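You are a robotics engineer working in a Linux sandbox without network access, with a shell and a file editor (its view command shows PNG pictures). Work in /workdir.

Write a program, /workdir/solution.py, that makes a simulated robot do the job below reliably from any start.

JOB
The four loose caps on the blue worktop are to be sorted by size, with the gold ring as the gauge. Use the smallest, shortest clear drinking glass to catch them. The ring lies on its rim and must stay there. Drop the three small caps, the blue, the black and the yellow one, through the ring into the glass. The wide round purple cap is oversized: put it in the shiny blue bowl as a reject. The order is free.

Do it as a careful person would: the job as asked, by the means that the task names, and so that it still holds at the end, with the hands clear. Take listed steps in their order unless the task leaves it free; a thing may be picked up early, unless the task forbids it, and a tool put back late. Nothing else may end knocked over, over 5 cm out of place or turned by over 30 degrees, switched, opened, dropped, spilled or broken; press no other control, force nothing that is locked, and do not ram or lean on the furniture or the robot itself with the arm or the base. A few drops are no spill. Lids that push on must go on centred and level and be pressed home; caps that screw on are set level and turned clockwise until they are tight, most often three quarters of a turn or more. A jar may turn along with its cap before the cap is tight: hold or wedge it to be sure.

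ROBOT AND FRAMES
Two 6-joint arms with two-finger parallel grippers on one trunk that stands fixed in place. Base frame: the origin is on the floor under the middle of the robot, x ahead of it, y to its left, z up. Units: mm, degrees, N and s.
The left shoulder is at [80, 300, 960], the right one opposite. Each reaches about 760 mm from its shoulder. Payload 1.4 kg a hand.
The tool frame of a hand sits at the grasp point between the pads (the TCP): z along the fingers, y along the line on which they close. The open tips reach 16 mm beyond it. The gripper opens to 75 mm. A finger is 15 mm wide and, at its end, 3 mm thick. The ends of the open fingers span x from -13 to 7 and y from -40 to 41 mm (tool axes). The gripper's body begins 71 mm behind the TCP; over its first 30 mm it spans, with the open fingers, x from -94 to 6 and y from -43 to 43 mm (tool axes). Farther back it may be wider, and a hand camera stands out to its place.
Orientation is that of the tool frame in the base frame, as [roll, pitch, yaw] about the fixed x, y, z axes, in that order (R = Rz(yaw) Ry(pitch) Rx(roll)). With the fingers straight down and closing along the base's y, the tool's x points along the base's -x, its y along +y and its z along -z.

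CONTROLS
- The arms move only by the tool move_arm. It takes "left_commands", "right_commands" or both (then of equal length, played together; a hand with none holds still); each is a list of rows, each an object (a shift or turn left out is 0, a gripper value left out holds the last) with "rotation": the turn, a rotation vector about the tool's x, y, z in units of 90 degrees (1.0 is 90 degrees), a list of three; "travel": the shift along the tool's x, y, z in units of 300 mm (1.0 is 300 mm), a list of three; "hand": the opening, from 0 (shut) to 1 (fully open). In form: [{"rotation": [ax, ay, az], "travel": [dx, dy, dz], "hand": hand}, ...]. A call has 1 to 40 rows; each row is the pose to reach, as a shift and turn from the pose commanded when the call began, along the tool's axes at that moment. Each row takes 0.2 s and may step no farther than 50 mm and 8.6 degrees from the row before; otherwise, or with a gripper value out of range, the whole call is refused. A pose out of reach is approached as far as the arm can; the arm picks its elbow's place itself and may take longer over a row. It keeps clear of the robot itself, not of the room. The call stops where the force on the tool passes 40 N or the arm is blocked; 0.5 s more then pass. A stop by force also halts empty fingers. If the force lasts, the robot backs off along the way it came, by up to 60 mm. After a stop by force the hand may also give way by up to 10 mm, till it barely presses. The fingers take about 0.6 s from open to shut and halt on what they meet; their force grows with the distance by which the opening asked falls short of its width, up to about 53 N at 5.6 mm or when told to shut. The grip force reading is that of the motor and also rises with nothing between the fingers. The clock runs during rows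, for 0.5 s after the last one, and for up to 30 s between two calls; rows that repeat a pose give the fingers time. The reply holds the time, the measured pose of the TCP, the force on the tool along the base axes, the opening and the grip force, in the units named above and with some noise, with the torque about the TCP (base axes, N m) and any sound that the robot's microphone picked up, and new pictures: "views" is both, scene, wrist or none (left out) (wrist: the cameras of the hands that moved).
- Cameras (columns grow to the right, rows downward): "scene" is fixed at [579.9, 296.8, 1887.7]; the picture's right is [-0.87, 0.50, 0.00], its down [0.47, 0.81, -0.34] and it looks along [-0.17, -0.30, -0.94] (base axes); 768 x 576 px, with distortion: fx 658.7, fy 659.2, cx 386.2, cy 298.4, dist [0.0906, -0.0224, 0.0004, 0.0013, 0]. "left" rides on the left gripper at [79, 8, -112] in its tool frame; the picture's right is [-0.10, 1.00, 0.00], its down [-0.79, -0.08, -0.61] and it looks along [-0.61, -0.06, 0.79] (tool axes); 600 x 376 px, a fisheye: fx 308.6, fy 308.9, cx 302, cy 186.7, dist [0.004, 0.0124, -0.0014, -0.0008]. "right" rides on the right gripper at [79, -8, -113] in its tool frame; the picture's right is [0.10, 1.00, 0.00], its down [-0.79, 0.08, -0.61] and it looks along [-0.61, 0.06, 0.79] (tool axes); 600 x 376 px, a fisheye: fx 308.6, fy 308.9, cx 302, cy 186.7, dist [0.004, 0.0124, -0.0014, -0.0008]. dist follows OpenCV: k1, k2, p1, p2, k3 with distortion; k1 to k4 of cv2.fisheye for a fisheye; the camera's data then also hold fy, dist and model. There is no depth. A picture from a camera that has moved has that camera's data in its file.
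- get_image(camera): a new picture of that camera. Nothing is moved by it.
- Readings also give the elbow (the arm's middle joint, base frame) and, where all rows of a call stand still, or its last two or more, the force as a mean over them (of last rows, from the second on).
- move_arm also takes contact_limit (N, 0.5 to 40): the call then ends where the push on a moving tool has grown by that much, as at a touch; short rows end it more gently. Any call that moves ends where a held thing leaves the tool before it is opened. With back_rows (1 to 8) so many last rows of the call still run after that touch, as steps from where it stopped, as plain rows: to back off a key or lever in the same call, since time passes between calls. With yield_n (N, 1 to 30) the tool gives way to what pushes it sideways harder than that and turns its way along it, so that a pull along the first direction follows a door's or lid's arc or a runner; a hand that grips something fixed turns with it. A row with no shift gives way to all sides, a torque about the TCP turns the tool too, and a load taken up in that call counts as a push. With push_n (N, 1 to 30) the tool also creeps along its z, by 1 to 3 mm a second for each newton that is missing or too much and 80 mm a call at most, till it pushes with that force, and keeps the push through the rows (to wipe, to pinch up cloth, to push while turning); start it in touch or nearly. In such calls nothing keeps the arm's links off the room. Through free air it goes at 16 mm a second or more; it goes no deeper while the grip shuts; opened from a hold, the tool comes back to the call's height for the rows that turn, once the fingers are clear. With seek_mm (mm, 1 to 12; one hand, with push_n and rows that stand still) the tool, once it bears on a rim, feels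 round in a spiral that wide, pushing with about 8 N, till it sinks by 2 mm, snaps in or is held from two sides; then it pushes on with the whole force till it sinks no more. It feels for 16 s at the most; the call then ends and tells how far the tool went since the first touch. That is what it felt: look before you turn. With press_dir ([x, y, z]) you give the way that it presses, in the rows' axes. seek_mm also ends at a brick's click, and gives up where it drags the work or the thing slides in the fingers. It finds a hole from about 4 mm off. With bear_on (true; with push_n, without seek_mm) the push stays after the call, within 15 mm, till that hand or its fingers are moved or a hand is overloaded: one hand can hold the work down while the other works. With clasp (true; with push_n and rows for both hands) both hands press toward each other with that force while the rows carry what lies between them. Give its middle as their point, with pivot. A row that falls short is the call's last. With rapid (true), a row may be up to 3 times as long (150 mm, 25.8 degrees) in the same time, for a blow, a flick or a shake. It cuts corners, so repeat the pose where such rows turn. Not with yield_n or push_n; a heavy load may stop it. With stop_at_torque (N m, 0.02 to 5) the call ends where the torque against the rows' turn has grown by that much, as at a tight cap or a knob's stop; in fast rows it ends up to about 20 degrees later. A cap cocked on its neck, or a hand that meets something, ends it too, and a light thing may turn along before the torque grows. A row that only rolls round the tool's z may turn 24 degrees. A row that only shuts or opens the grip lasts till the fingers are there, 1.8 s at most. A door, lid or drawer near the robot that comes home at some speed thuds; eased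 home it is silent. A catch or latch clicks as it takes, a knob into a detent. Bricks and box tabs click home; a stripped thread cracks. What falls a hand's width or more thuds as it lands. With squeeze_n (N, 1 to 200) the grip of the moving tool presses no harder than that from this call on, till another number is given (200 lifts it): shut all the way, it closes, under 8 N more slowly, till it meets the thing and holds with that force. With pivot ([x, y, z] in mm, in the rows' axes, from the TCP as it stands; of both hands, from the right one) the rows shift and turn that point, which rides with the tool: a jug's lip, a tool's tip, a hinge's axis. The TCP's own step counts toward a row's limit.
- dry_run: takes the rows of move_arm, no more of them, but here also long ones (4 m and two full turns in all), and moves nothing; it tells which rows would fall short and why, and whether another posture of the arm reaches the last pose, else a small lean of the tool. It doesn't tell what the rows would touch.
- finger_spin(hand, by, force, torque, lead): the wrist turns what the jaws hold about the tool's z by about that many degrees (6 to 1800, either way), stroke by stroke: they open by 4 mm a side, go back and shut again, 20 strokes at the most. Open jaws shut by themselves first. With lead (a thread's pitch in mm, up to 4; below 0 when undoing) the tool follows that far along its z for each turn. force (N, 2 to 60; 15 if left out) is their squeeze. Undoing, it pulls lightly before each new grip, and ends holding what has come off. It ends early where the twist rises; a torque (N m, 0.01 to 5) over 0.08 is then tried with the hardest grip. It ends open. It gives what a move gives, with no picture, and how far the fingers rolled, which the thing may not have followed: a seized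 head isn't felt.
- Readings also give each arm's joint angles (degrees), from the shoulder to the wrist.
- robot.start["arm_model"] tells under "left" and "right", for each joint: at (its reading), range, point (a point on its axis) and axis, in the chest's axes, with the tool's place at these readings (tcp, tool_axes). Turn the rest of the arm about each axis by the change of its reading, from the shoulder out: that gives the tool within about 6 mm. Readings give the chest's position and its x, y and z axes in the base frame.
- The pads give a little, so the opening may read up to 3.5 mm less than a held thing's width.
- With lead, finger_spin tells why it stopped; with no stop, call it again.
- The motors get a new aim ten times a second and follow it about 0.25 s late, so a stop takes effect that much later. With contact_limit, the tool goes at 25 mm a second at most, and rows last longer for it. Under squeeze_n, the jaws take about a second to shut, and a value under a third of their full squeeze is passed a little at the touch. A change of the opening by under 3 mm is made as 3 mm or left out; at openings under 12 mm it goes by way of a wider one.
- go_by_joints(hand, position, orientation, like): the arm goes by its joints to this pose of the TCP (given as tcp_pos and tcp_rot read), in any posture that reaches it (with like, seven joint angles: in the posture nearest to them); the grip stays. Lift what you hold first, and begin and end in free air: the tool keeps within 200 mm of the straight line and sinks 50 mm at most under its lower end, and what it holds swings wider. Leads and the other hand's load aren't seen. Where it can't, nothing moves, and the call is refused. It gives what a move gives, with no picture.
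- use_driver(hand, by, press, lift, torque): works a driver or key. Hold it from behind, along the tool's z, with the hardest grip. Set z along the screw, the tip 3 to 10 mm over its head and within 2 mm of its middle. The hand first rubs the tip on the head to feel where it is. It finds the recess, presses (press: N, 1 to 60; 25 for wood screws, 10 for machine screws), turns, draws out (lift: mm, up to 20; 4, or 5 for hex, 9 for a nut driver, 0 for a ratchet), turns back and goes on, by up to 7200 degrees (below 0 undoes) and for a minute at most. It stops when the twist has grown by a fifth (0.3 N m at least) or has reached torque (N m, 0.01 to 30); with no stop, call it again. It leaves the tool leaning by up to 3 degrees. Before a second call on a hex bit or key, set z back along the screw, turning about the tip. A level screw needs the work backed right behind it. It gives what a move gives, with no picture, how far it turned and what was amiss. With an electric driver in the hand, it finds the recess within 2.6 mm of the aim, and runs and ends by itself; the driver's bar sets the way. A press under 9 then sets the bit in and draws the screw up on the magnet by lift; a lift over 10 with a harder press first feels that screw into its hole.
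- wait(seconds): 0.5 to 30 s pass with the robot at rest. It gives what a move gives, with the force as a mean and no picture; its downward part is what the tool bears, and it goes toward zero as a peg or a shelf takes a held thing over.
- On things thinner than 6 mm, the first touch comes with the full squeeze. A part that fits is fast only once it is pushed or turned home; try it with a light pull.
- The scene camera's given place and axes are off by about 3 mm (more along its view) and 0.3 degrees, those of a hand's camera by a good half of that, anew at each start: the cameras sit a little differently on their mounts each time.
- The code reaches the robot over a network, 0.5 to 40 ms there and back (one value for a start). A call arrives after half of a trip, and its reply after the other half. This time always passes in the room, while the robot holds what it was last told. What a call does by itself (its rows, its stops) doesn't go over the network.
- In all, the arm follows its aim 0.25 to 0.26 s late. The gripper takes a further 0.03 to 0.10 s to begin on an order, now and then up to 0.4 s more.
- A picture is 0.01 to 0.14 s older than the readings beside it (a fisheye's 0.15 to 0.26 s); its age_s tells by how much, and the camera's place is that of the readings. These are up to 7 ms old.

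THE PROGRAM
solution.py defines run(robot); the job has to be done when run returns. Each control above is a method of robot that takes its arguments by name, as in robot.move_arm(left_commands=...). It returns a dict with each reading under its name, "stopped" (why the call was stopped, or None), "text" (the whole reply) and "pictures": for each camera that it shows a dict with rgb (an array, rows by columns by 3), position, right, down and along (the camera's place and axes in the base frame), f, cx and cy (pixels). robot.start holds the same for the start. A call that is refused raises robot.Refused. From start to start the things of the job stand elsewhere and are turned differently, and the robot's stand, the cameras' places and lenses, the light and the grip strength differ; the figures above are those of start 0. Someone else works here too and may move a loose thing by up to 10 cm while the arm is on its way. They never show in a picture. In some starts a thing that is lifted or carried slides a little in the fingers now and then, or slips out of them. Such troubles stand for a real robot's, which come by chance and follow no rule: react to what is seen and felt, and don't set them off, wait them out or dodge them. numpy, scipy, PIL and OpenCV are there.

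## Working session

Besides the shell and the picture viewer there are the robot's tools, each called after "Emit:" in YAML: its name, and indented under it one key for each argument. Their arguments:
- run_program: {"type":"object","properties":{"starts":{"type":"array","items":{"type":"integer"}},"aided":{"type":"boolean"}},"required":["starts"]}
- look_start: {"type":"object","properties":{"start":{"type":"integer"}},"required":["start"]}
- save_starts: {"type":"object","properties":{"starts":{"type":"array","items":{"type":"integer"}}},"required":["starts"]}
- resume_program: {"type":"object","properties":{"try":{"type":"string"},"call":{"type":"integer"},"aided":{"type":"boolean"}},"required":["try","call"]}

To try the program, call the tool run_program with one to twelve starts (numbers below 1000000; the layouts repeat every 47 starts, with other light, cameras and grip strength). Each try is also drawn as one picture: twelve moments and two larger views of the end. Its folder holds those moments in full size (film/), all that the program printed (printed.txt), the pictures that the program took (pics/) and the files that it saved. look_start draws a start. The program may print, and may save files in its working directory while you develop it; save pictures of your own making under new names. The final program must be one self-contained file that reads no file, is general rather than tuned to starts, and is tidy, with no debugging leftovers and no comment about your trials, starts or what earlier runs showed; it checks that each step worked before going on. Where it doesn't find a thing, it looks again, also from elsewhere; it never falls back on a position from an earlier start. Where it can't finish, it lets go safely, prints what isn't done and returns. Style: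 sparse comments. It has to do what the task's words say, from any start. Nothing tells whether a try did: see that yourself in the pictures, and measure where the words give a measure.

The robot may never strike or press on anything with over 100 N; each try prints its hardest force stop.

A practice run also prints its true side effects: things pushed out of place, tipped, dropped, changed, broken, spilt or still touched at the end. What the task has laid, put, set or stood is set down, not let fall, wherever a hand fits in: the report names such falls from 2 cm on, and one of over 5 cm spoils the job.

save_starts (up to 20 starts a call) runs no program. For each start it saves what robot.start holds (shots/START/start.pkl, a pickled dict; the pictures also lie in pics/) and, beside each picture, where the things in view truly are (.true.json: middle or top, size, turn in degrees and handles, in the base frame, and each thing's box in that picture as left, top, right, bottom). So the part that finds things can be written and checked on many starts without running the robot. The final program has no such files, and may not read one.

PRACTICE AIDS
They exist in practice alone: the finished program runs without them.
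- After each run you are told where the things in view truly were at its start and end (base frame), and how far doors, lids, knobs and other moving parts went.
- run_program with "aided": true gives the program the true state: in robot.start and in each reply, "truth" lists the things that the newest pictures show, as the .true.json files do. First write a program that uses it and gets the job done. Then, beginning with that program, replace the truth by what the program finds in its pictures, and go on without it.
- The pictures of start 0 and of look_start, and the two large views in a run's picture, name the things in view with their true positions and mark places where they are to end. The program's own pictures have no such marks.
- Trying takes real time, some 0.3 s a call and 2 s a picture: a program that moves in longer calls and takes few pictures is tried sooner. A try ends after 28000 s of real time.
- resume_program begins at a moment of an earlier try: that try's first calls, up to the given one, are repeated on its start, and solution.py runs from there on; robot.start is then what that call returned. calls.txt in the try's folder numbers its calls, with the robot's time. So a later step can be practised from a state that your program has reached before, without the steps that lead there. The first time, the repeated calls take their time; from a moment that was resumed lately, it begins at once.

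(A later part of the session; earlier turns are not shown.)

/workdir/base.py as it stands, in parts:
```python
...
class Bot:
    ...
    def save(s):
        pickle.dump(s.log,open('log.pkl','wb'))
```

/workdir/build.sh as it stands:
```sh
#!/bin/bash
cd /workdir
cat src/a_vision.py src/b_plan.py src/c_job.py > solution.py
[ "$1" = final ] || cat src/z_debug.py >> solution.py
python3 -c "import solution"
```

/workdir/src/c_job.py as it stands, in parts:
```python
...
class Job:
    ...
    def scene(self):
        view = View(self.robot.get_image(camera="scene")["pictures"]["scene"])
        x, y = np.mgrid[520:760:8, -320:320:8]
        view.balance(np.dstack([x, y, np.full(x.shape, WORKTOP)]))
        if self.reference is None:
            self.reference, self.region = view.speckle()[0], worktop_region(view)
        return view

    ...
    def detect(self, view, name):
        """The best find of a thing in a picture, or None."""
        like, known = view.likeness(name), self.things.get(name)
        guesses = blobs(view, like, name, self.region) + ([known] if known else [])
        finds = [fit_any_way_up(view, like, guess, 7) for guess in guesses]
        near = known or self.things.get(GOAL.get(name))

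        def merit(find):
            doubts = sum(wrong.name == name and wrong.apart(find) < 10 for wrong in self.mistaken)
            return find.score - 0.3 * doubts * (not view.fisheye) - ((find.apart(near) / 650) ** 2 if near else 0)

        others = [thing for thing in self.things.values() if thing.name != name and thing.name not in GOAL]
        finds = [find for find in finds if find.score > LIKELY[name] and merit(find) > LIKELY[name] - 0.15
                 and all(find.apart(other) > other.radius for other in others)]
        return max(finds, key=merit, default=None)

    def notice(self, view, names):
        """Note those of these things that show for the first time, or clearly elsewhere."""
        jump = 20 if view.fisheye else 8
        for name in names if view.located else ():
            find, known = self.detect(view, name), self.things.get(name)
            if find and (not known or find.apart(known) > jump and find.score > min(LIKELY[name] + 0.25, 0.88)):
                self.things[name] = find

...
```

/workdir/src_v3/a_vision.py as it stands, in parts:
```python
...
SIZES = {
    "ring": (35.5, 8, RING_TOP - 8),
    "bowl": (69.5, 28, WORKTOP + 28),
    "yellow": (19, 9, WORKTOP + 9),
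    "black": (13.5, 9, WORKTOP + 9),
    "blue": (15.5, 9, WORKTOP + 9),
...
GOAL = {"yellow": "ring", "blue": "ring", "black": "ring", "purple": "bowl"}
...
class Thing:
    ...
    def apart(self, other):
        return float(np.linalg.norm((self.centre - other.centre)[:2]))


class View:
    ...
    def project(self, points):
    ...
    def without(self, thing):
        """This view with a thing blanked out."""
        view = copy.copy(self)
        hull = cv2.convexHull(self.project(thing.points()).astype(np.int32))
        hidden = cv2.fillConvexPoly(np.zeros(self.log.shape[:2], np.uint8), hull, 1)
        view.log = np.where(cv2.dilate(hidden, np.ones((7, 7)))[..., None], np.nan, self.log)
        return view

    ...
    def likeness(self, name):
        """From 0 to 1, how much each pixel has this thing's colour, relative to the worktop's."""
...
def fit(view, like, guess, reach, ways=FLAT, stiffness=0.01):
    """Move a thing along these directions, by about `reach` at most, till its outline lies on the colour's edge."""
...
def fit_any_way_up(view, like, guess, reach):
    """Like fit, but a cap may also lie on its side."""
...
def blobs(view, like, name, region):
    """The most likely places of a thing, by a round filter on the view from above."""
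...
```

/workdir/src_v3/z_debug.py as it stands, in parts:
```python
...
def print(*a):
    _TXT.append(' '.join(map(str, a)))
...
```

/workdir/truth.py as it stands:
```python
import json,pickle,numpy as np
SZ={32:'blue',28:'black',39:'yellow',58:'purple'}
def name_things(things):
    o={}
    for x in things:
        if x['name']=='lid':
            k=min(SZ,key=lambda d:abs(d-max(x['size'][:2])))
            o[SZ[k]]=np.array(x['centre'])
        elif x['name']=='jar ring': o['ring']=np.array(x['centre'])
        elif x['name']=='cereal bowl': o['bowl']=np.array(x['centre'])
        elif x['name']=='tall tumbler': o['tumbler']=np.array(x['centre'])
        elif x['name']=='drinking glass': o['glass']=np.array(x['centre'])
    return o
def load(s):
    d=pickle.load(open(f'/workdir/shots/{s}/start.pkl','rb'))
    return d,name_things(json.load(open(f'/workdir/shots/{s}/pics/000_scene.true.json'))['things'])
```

```bash
cd /workdir && cat t_scene.py; ls shots | tr '\n' ' '
```

```text
import sys,time; sys.path.insert(0,'src')
from a_vision import *
from truth import load
np.set_printoptions(precision=2,suppress=True,linewidth=200)
R={k:[] for k in SIZES}; t0=time.time()
for s in range(60):
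    d,o=load(s); v=View(d['pictures']['scene'])
    x,y=np.mgrid[520:760:8,-320:320:8]; v.balance(np.dstack([x,y,x*0+WORKTOP]))
    reg=worktop_region(v); top=v.likeness('worktop')
    for k in SIZES:
        like=v.likeness(k); c=blobs(v,like,k,reg)
        f=[fit_any_way_up(v,like,b,6) for b in c]
        for t in f:
            px,nm,_=outline(v,t); t.around=np.nanmean(sample(top,px+np.multiply.outer([5,8,11],nm)*v.scale(t.centre)))
        if k in GOAL: f=[t for t in f if np.linalg.norm((t.centre-o['ring'])[:2])>35]
        good=[t for t in f if np.linalg.norm((t.centre-o[k])[:2])<18]; bad=[t for t in f if np.linalg.norm((t.centre-o[k])[:2])>=18]
        g=max(good,key=lambda t:t.score,default=None); b=max(bad,key=lambda t:t.score,default=None)
        gs=g.score if g else 0; bs=b.score if b else 0
        R[k].append((gs,bs,g.around if g else 0))
        if gs-bs<.15 or (g and g.lying): print(s,k,round(gs,2),g and (g.lying,round(g.around,2)),round(bs,2),b and (b.lying,round(b.around,2),(b.centre-o['blue']).round()))
for k,r in R.items():
    r=np.array(r); print(k,'true',np.percentile(r[:,0],[0,5,50]),'false',np.percentile(r[:,1],[50,95,100]),'around',np.percentile(r[:,2],[0,5,50]))
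print(time.time()-t0)
0 1 10 11 12 13 14 15 16 17 18 19 2 20 21 22 23 24 25 26 27 28 29 3 30 31 32 33 34 35 36 37 38 39 4 40 41 42 43 44 45 46 47 48 49 5 50 51 52 53 54 55 56 57 58 59 6 7 8 9 
```

Emit:
save_starts:
  starts: [1000,1001,1002,1003,1004,1005,1006,1007,1008,1009,1010,1011,1012,1013,1014,1015,1016,1017,1018,1019]

```text
shots/1000: start.pkl, pics/000_scene.true.json, pics/000_right.true.json, pics/000_left.true.json
shots/1001: start.pkl, pics/000_scene.true.json, pics/000_right.true.json, pics/000_left.true.json
shots/1002: start.pkl, pics/000_scene.true.json, pics/000_right.true.json, pics/000_left.true.json
shots/1003: start.pkl, pics/000_scene.true.json, pics/000_right.true.json, pics/000_left.true.json
shots/1004: start.pkl, pics/000_scene.true.json, pics/000_right.true.json, pics/000_left.true.json
shots/1005: start.pkl, pics/000_scene.true.json, pics/000_right.true.json, pics/000_left.true.json
shots/1006: start.pkl, pics/000_scene.true.json, pics/000_right.true.json, pics/000_left.true.json
shots/1007: start.pkl, pics/000_scene.true.json, pics/000_right.true.json, pics/000_left.true.json
shots/1008: start.pkl, pics/000_scene.true.json, pics/000_right.true.json, pics/000_left.true.json
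shots/1009: start.pkl, pics/000_scene.true.json, pics/000_right.true.json, pics/000_left.true.json
shots/1010: start.pkl, pics/000_scene.true.json, pics/000_right.true.json, pics/000_left.true.json
shots/1011: start.pkl, pics/000_scene.true.json, pics/000_right.true.json, pics/000_left.true.json
shots/1012: start.pkl, pics/000_scene.true.json, pics/000_right.true.json, pics/000_left.true.json
shots/1013: start.pkl, pics/000_scene.true.json, pics/000_right.true.json, pics/000_left.true.json
shots/1014: start.pkl, pics/000_scene.true.json, pics/000_right.true.json, pics/000_left.true.json
shots/1015: start.pkl, pics/000_scene.true.json, pics/000_right.true.json, pics/000_left.true.json
shots/1016: start.pkl, pics/000_scene.true.json, pics/000_right.true.json, pics/000_left.true.json
shots/1017: start.pkl, pics/000_scene.true.json, pics/000_right.true.json, pics/000_left.true.json
shots/1018: start.pkl, pics/000_scene.true.json, pics/000_right.true.json, pics/000_left.true.json
shots/1019: start.pkl, pics/000_scene.true.json, pics/000_right.true.json, pics/000_left.true.json
```

Emit:
save_starts:
  starts: [1020,1021,1022,1023,1024,1025,1026,1027,1028,1029,1030,1031,1032,1033,1034,1035,1036,1037,1038,1039]

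```text
shots/1020: start.pkl, pics/000_scene.true.json, pics/000_right.true.json, pics/000_left.true.json
shots/1021: start.pkl, pics/000_scene.true.json, pics/000_right.true.json, pics/000_left.true.json
shots/1022: start.pkl, pics/000_scene.true.json, pics/000_right.true.json, pics/000_left.true.json
shots/1023: start.pkl, pics/000_scene.true.json, pics/000_right.true.json, pics/000_left.true.json
shots/1024: start.pkl, pics/000_scene.true.json, pics/000_right.true.json, pics/000_left.true.json
shots/1025: start.pkl, pics/000_scene.true.json, pics/000_right.true.json, pics/000_left.true.json
shots/1026: start.pkl, pics/000_scene.true.json, pics/000_right.true.json, pics/000_left.true.json
shots/1027: start.pkl, pics/000_scene.true.json, pics/000_right.true.json, pics/000_left.true.json
shots/1028: start.pkl, pics/000_scene.true.json, pics/000_right.true.json, pics/000_left.true.json
shots/1029: start.pkl, pics/000_scene.true.json, pics/000_right.true.json, pics/000_left.true.json
shots/1030: start.pkl, pics/000_scene.true.json, pics/000_right.true.json, pics/000_left.true.json
shots/1031: start.pkl, pics/000_scene.true.json, pics/000_right.true.json, pics/000_left.true.json
shots/1032: start.pkl, pics/000_scene.true.json, pics/000_right.true.json, pics/000_left.true.json
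shots/1033: start.pkl, pics/000_scene.true.json, pics/000_right.true.json, pics/000_left.true.json
shots/1034: start.pkl, pics/000_scene.true.json, pics/000_right.true.json, pics/000_left.true.json
shots/1035: start.pkl, pics/000_scene.true.json, pics/000_right.true.json, pics/000_left.true.json
shots/1036: start.pkl, pics/000_scene.true.json, pics/000_right.true.json, pics/000_left.true.json
shots/1037: start.pkl, pics/000_scene.true.json, pics/000_right.true.json, pics/000_left.true.json
shots/1038: start.pkl, pics/000_scene.true.json, pics/000_right.true.json, pics/000_left.true.json
shots/1039: start.pkl, pics/000_scene.true.json, pics/000_right.true.json, pics/000_left.true.json
```

Emit:
save_starts:
  starts: [1040,1041,1042,1043,1044,1045,1046,1047,1048,1049,1050,1051,1052,1053,1054,1055,1056,1057,1058,1059]

```text
shots/1040: start.pkl, pics/000_scene.true.json, pics/000_right.true.json, pics/000_left.true.json
shots/1041: start.pkl, pics/000_scene.true.json, pics/000_right.true.json, pics/000_left.true.json
shots/1042: start.pkl, pics/000_scene.true.json, pics/000_right.true.json, pics/000_left.true.json
shots/1043: start.pkl, pics/000_scene.true.json, pics/000_right.true.json, pics/000_left.true.json
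shots/1044: start.pkl, pics/000_scene.true.json, pics/000_right.true.json, pics/000_left.true.json
shots/1045: start.pkl, pics/000_scene.true.json, pics/000_right.true.json, pics/000_left.true.json
shots/1046: start.pkl, pics/000_scene.true.json, pics/000_right.true.json, pics/000_left.true.json
shots/1047: start.pkl, pics/000_scene.true.json, pics/000_right.true.json, pics/000_left.true.json
shots/1048: start.pkl, pics/000_scene.true.json, pics/000_right.true.json, pics/000_left.true.json
shots/1049: start.pkl, pics/000_scene.true.json, pics/000_right.true.json, pics/000_left.true.json
shots/1050: start.pkl, pics/000_scene.true.json, pics/000_right.true.json, pics/000_left.true.json
shots/1051: start.pkl, pics/000_scene.true.json, pics/000_right.true.json, pics/000_left.true.json
shots/1052: start.pkl, pics/000_scene.true.json, pics/000_right.true.json, pics/000_left.true.json
shots/1053: start.pkl, pics/000_scene.true.json, pics/000_right.true.json, pics/000_left.true.json
shots/1054: start.pkl, pics/000_scene.true.json, pics/000_right.true.json, pics/000_left.true.json
shots/1055: start.pkl, pics/000_scene.true.json, pics/000_right.true.json, pics/000_left.true.json
shots/1056: start.pkl, pics/000_scene.true.json, pics/000_right.true.json, pics/000_left.true.json
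shots/1057: start.pkl, pics/000_scene.true.json, pics/000_right.true.json, pics/000_left.true.json
shots/1058: start.pkl, pics/000_scene.true.json, pics/000_right.true.json, pics/000_left.true.json
shots/1059: start.pkl, pics/000_scene.true.json, pics/000_right.true.json, pics/000_left.true.json
```

Emit:
save_starts:
  starts: [1060,1061,1062,1063,1064,1065,1066,1067,1068,1069,1070,1071,1072,1073,1074,1075,1076,1077,1078,1079]

```text
shots/1060: start.pkl, pics/000_scene.true.json, pics/000_right.true.json, pics/000_left.true.json
shots/1061: start.pkl, pics/000_scene.true.json, pics/000_right.true.json, pics/000_left.true.json
shots/1062: start.pkl, pics/000_scene.true.json, pics/000_right.true.json, pics/000_left.true.json
shots/1063: start.pkl, pics/000_scene.true.json, pics/000_right.true.json, pics/000_left.true.json
shots/1064: start.pkl, pics/000_scene.true.json, pics/000_right.true.json, pics/000_left.true.json
shots/1065: start.pkl, pics/000_scene.true.json, pics/000_right.true.json, pics/000_left.true.json
shots/1066: start.pkl, pics/000_scene.true.json, pics/000_right.true.json, pics/000_left.true.json
shots/1067: start.pkl, pics/000_scene.true.json, pics/000_right.true.json, pics/000_left.true.json
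shots/1068: start.pkl, pics/000_scene.true.json, pics/000_right.true.json, pics/000_left.true.json
shots/1069: start.pkl, pics/000_scene.true.json, pics/000_right.true.json, pics/000_left.true.json
shots/1070: start.pkl, pics/000_scene.true.json, pics/000_right.true.json, pics/000_left.true.json
shots/1071: start.pkl, pics/000_scene.true.json, pics/000_right.true.json, pics/000_left.true.json
shots/1072: start.pkl, pics/000_scene.true.json, pics/000_right.true.json, pics/000_left.true.json
shots/1073: start.pkl, pics/000_scene.true.json, pics/000_right.true.json, pics/000_left.true.json
shots/1074: start.pkl, pics/000_scene.true.json, pics/000_right.true.json, pics/000_left.true.json
shots/1075: start.pkl, pics/000_scene.true.json, pics/000_right.true.json, pics/000_left.true.json
shots/1076: start.pkl, pics/000_scene.true.json, pics/000_right.true.json, pics/000_left.true.json
shots/1077: start.pkl, pics/000_scene.true.json, pics/000_right.true.json, pics/000_left.true.json
shots/1078: start.pkl, pics/000_scene.true.json, pics/000_right.true.json, pics/000_left.true.json
shots/1079: start.pkl, pics/000_scene.true.json, pics/000_right.true.json, pics/000_left.true.json
```

```bash
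cd /workdir && cat > t_survey.py <<'E'
import sys,time
exec(open('src/a_vision.py').read()+open('src/b_plan.py').read()+open('src/c_job.py').read())
from truth import load
np.set_printoptions(precision=2,suppress=True,linewidth=200)
class Rb:
    def get_image(s,camera): return s.start
R={k:[] for k in SIZES}
for s in list(range(60))+list(range(1000,1080)):
    d,o=load(s); rb=Rb(); rb.start=d; job=Job(rb); job.notice(job.scene(),list(SIZES))
    for k in SIZES:
        t=job.things.get(k)
        if k not in o: print(s,k,'hidden; found',t and (t.centre,t.score)); continue
        e=t and np.linalg.norm((t.centre-o[k])[:2])
        if t is None or e>18 or t.lying: print(s,s%47,k,'MISSED' if t is None else (round(e),round(t.score,2),t.lying,t.centre))
        else: R[k].append((t.score,e))
for k,r in R.items():
    r=np.array(r); print(k,len(r),'score',np.percentile(r[:,0],[0,3,50]),'err',np.percentile(r[:,1],[50,100]))
E
time python3 t_survey.py
```

```text
1016 29 blue MISSED
1022 35 black (5, 0.94, np.True_, array([ 559.51, -145.52,  927.5 ]))
1053 19 blue (4, 0.92, np.True_, array([ 636.86, -142.48,  929.5 ]))
ring 140 score [0.79 0.91 1.  ] err [ 4.2  12.43]
bowl 140 score [0.7  0.72 0.87] err [ 4.13 12.99]
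yellow 140 score [0.71 0.93 1.  ] err [ 4.11 14.1 ]
black 139 score [0.77 0.88 0.98] err [ 4.24 12.54]
blue 138 score [0.83 1.   1.  ] err [ 4.31 14.1 ]
purple 140 score [0.84 0.94 1.  ] err [ 4.17 13.22]
real	2m16.845s
user	2m13.718s
sys	0m4.092s
```

```bash
cd /workdir && cat > t_s3.py <<'E'
exec(open('src/a_vision.py').read()+open('src/b_plan.py').read()+open('src/c_job.py').read())
from truth import load
from PIL import Image
np.set_printoptions(precision=2,suppress=True,linewidth=200)
class Rb:
    def get_image(s,camera): return s.start
rows=[]
for s,k in ((1016,'blue'),(1022,'black'),(1053,'blue')):
    d,o=load(s); rb=Rb(); rb.start=d; job=Job(rb); v=job.scene(); like=v.likeness(k)
    c=v.project(o[k].astype(float)).round().astype(int); sl=np.s_[c[1]-40:c[1]+40,c[0]-50:c[0]+50]
    rows.append(np.hstack([d['pictures']['scene']['rgb'][sl],np.dstack([like[sl]*255]*3).astype(np.uint8)]))
    for b in blobs(v,like,k,job.region):
        if b.apart(Thing(k,o[k]))<40:
            u=fit(v,like,b,7); a=fit_any_way_up(v,like,b,7); print(s,b.centre-o[k],u.centre-o[k],round(u.score,2),a.lying,round(a.score,2))
    print(s,'ring',o['ring']-o[k])
Image.fromarray(cv2.resize(np.vstack(rows),None,fx=4,fy=4,interpolation=cv2.INTER_NEAREST)).save('v/a.png')
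E
python3 t_s3.py
```

```text
1016 [ 2. -6.  0.] [ 1.7  -1.28  0.  ] 0.65 False 0.65
1016 ring [-19.  96.  89.]
1022 [0. 4. 0.] [-0.1   4.63  0.  ] 0.82 True 0.94
1022 ring [-15.  95.  89.]
1053 [-2. -6.  0.] [-2.14 -3.25  0.  ] 0.77 True 0.92
1053 ring [-3. 82. 89.]
```

View /workdir/v/a.png

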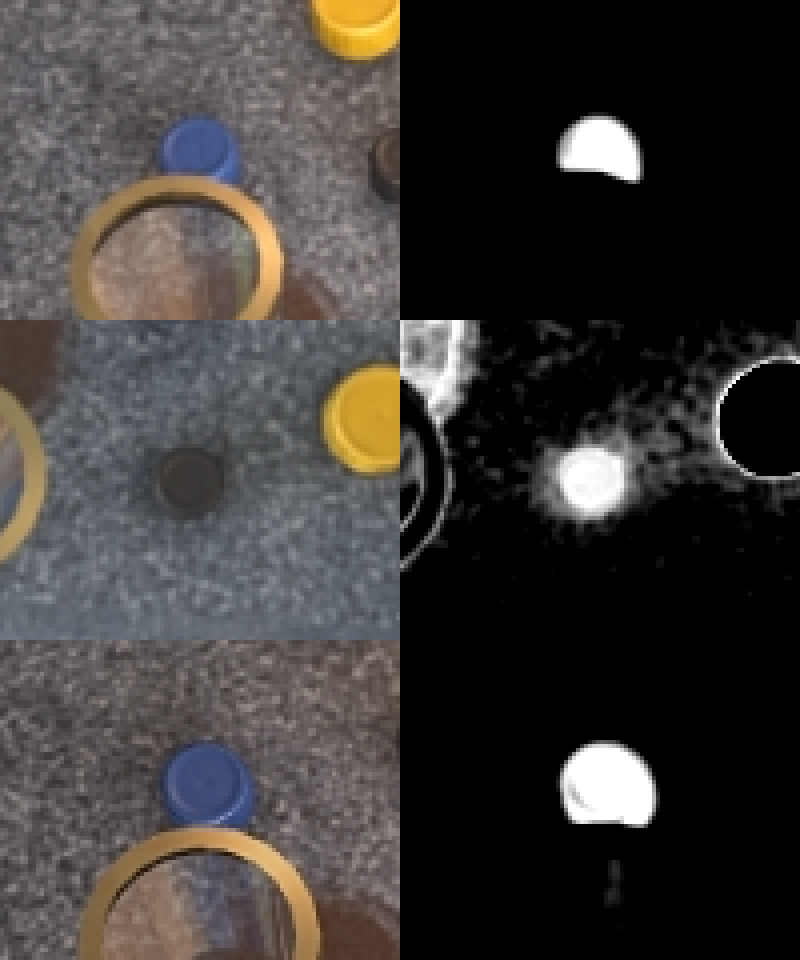

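```bash
cd /workdir && python3 - <<'E'
p='src/c_job.py'; s=open(p).read()
a='''        """The best find of a thing in a picture, or None."""
'''
b=a+'''        if name in GOAL and "ring" in self.things:
            view = view.without(self.things["ring"])
'''
assert s.count(a)==1; open(p,'w').write(s.replace(a,b))
E
python3 t_survey.py; cat t_off.py
```

```text
1022 35 black (5, 0.94, np.True_, array([ 559.51, -145.52,  927.5 ]))
ring 140 score [0.79 0.91 1.  ] err [ 4.2  12.43]
bowl 140 score [0.7  0.72 0.87] err [ 4.13 12.99]
yellow 140 score [0.71 0.93 1.  ] err [ 4.11 14.1 ]
black 139 score [0.76 0.89 0.99] err [ 4.24 12.54]
blue 140 score [0.81 1.   1.  ] err [ 4.18 14.1 ]
purple 140 score [0.84 0.94 1.  ] err [ 4.17 13.22]
import sys,re,glob,numpy as np
np.set_printoptions(precision=1,suppress=True,linewidth=200)
vec=lambda s:np.array(list(map(float,s.split())))
rows=[]
for f in sorted(sum((glob.glob(f'runs/{a}*/log.txt') for a in sys.argv[1:]),[])):
    T=open(f).read().split('\n'); prev=None; kind=None; run=f.split('/')[1]
    for i,l in enumerate(T):
        if m:=re.match(r'pic (\d+) call (\d+) (left|right) +n=\d+ off \[(.*?)\] at \[(.*?)\] tilt (\d+)',l):
            off=vec(m[4]); nxt=[x for x in T[i+1:i+6] if 'TRUE' not in x][0]
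            if k:=re.match(r'  fit (\w+)',nxt):
                rows.append((k[1] if k[1] in('ring','bowl') else 'cap',run,m[1],slack,off-prev,off))
            prev=off
        if m:=re.match(r'  (plan|grasp \w+) \((\d+), (-?\d+)',l): slack=int(m[3])
for kind in('cap','ring','bowl'):
    R=[r for r in rows if r[0]==kind]; D=np.array([r[4] for r in R])
    print(kind,len(R),'xy',np.percentile(np.hypot(D[:,0],D[:,1]),[50,90,100]),'z',np.percentile(D[:,2],[0,10,50,90,100]))
    for r in sorted(R,key=lambda r:r[4][2])[:6]: print('   ',*r[1:])
```

```bash
cd /workdir && ./build.sh && tail -3 solution.py | cut -c1-100; python3 -c "print([2350+l for l in (40,21,8,39,41,43,44,46,9,30,37,45)], 2350%47)"; cat summ.py
```

```text
        open('log.txt', 'w').write('\n'.join(_TXT) + '\n')
        _pk.dump(dict(pics=_PICS, fits=_LOG, views=_VIEWS, moves=_MOVES), open('log.pkl', 'wb'))
        _bi.print('\n'.join(t[:130] for t in _TXT if t.startswith(('Not done', 'All', 'Trouble'))))
[2390, 2371, 2358, 2389, 2391, 2393, 2394, 2396, 2359, 2380, 2387, 2395] 0
import sys,re,glob,numpy as np,collections
np.set_printoptions(precision=2,suppress=True,linewidth=200)
S=collections.defaultdict(list); vec=lambda s:np.array(list(map(float,s.split())))
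for f in sorted(sum((glob.glob(f'runs/{a}*/log.txt') for a in sys.argv[1:]),[])):
    run=f.split('/')[1]; T=open(f).read().split('\n'); notes=[]; fish=False; held=False; ns=0
    for i,l in enumerate(T):
        if m:=re.match(r'pic (\d+) call (\d+) (\w+)',l):
            pic=m[1]; fish=m[3]!='scene'
            if fish:
                if 'NOT LOC' in l: notes.append(f'p{pic} unlocated@{l.split("tilt ")[1][:2]}')
                else: S['n'].append(int(re.search(r'n=(\d+)',l)[1]))
                held=False
        elif m:=re.match(r'  detect (\w+) \[(.*?)\] s=([\d.]+)( LYING \[.*?\])? ?(\[(.*?)\])?',l):
            S[('wrist ' if fish else 'scene ')+m[1]].append(float(m[3]))
            if m[4] or (m[6] and np.linalg.norm(vec(m[6]))>3): notes.append(f'p{pic}{"w" if fish else "s"} {m[1]} moved {m[6] and vec(m[6]).round()} {m[4] or ""} s{m[3]}')
        elif m:=re.match(r'  detect (\w+) NONE',l): notes.append(f'p{pic}{"w" if fish else "s"} no {m[1]}')
        elif m:=re.match(r'  fit (\w+) \[(.*?)\] s=([\d.]+)',l):
            if m[1] in('ring','bowl') and T[i+1].startswith('  fit '+m[1]) or T[i-1].startswith('  fit '+m[1]): held=True; continue
            k=('held ' if held else 'fit ')+m[1]; S[k].append(float(m[3])); d=vec(m[2])
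            if np.linalg.norm(d)>3: notes.append(f'p{pic} {k} {d.round(1)} s{m[3]}')
            held=m[1] in('ring','bowl')
        elif m:=re.match(r'  aside (\w+) \[.*?\] s=([\d.]+) \[(.*?)\]',l):
            if np.linalg.norm(vec(m[3]))>7: S['false '+m[1]].append(float(m[2]))
        elif m:=re.match(r'  inside (\w+) ([\d.]+)',l): S['inside '+m[1]].append(float(m[2]))
        elif m:=re.match(r'  settled \[(.*?)\]',l):
            if 'settled' not in T[i+1]: d=vec(m[1]); S['settle xy'].append(np.hypot(*d[:2])); S['settle z'].append(d[2])
        elif l.startswith(('Trouble','Not done','Traceback')): notes.append(l[:90])
        elif l.startswith('   <') and not re.search(r"\['heard: thud'\]",l): notes.append(l[3:130])
    if notes: print(run,'; '.join(notes))
print(' | '.join(f'{k} {np.percentile(v,[0,50,100])}'.replace('  ',' ') for k,v in sorted(S.items())))
```

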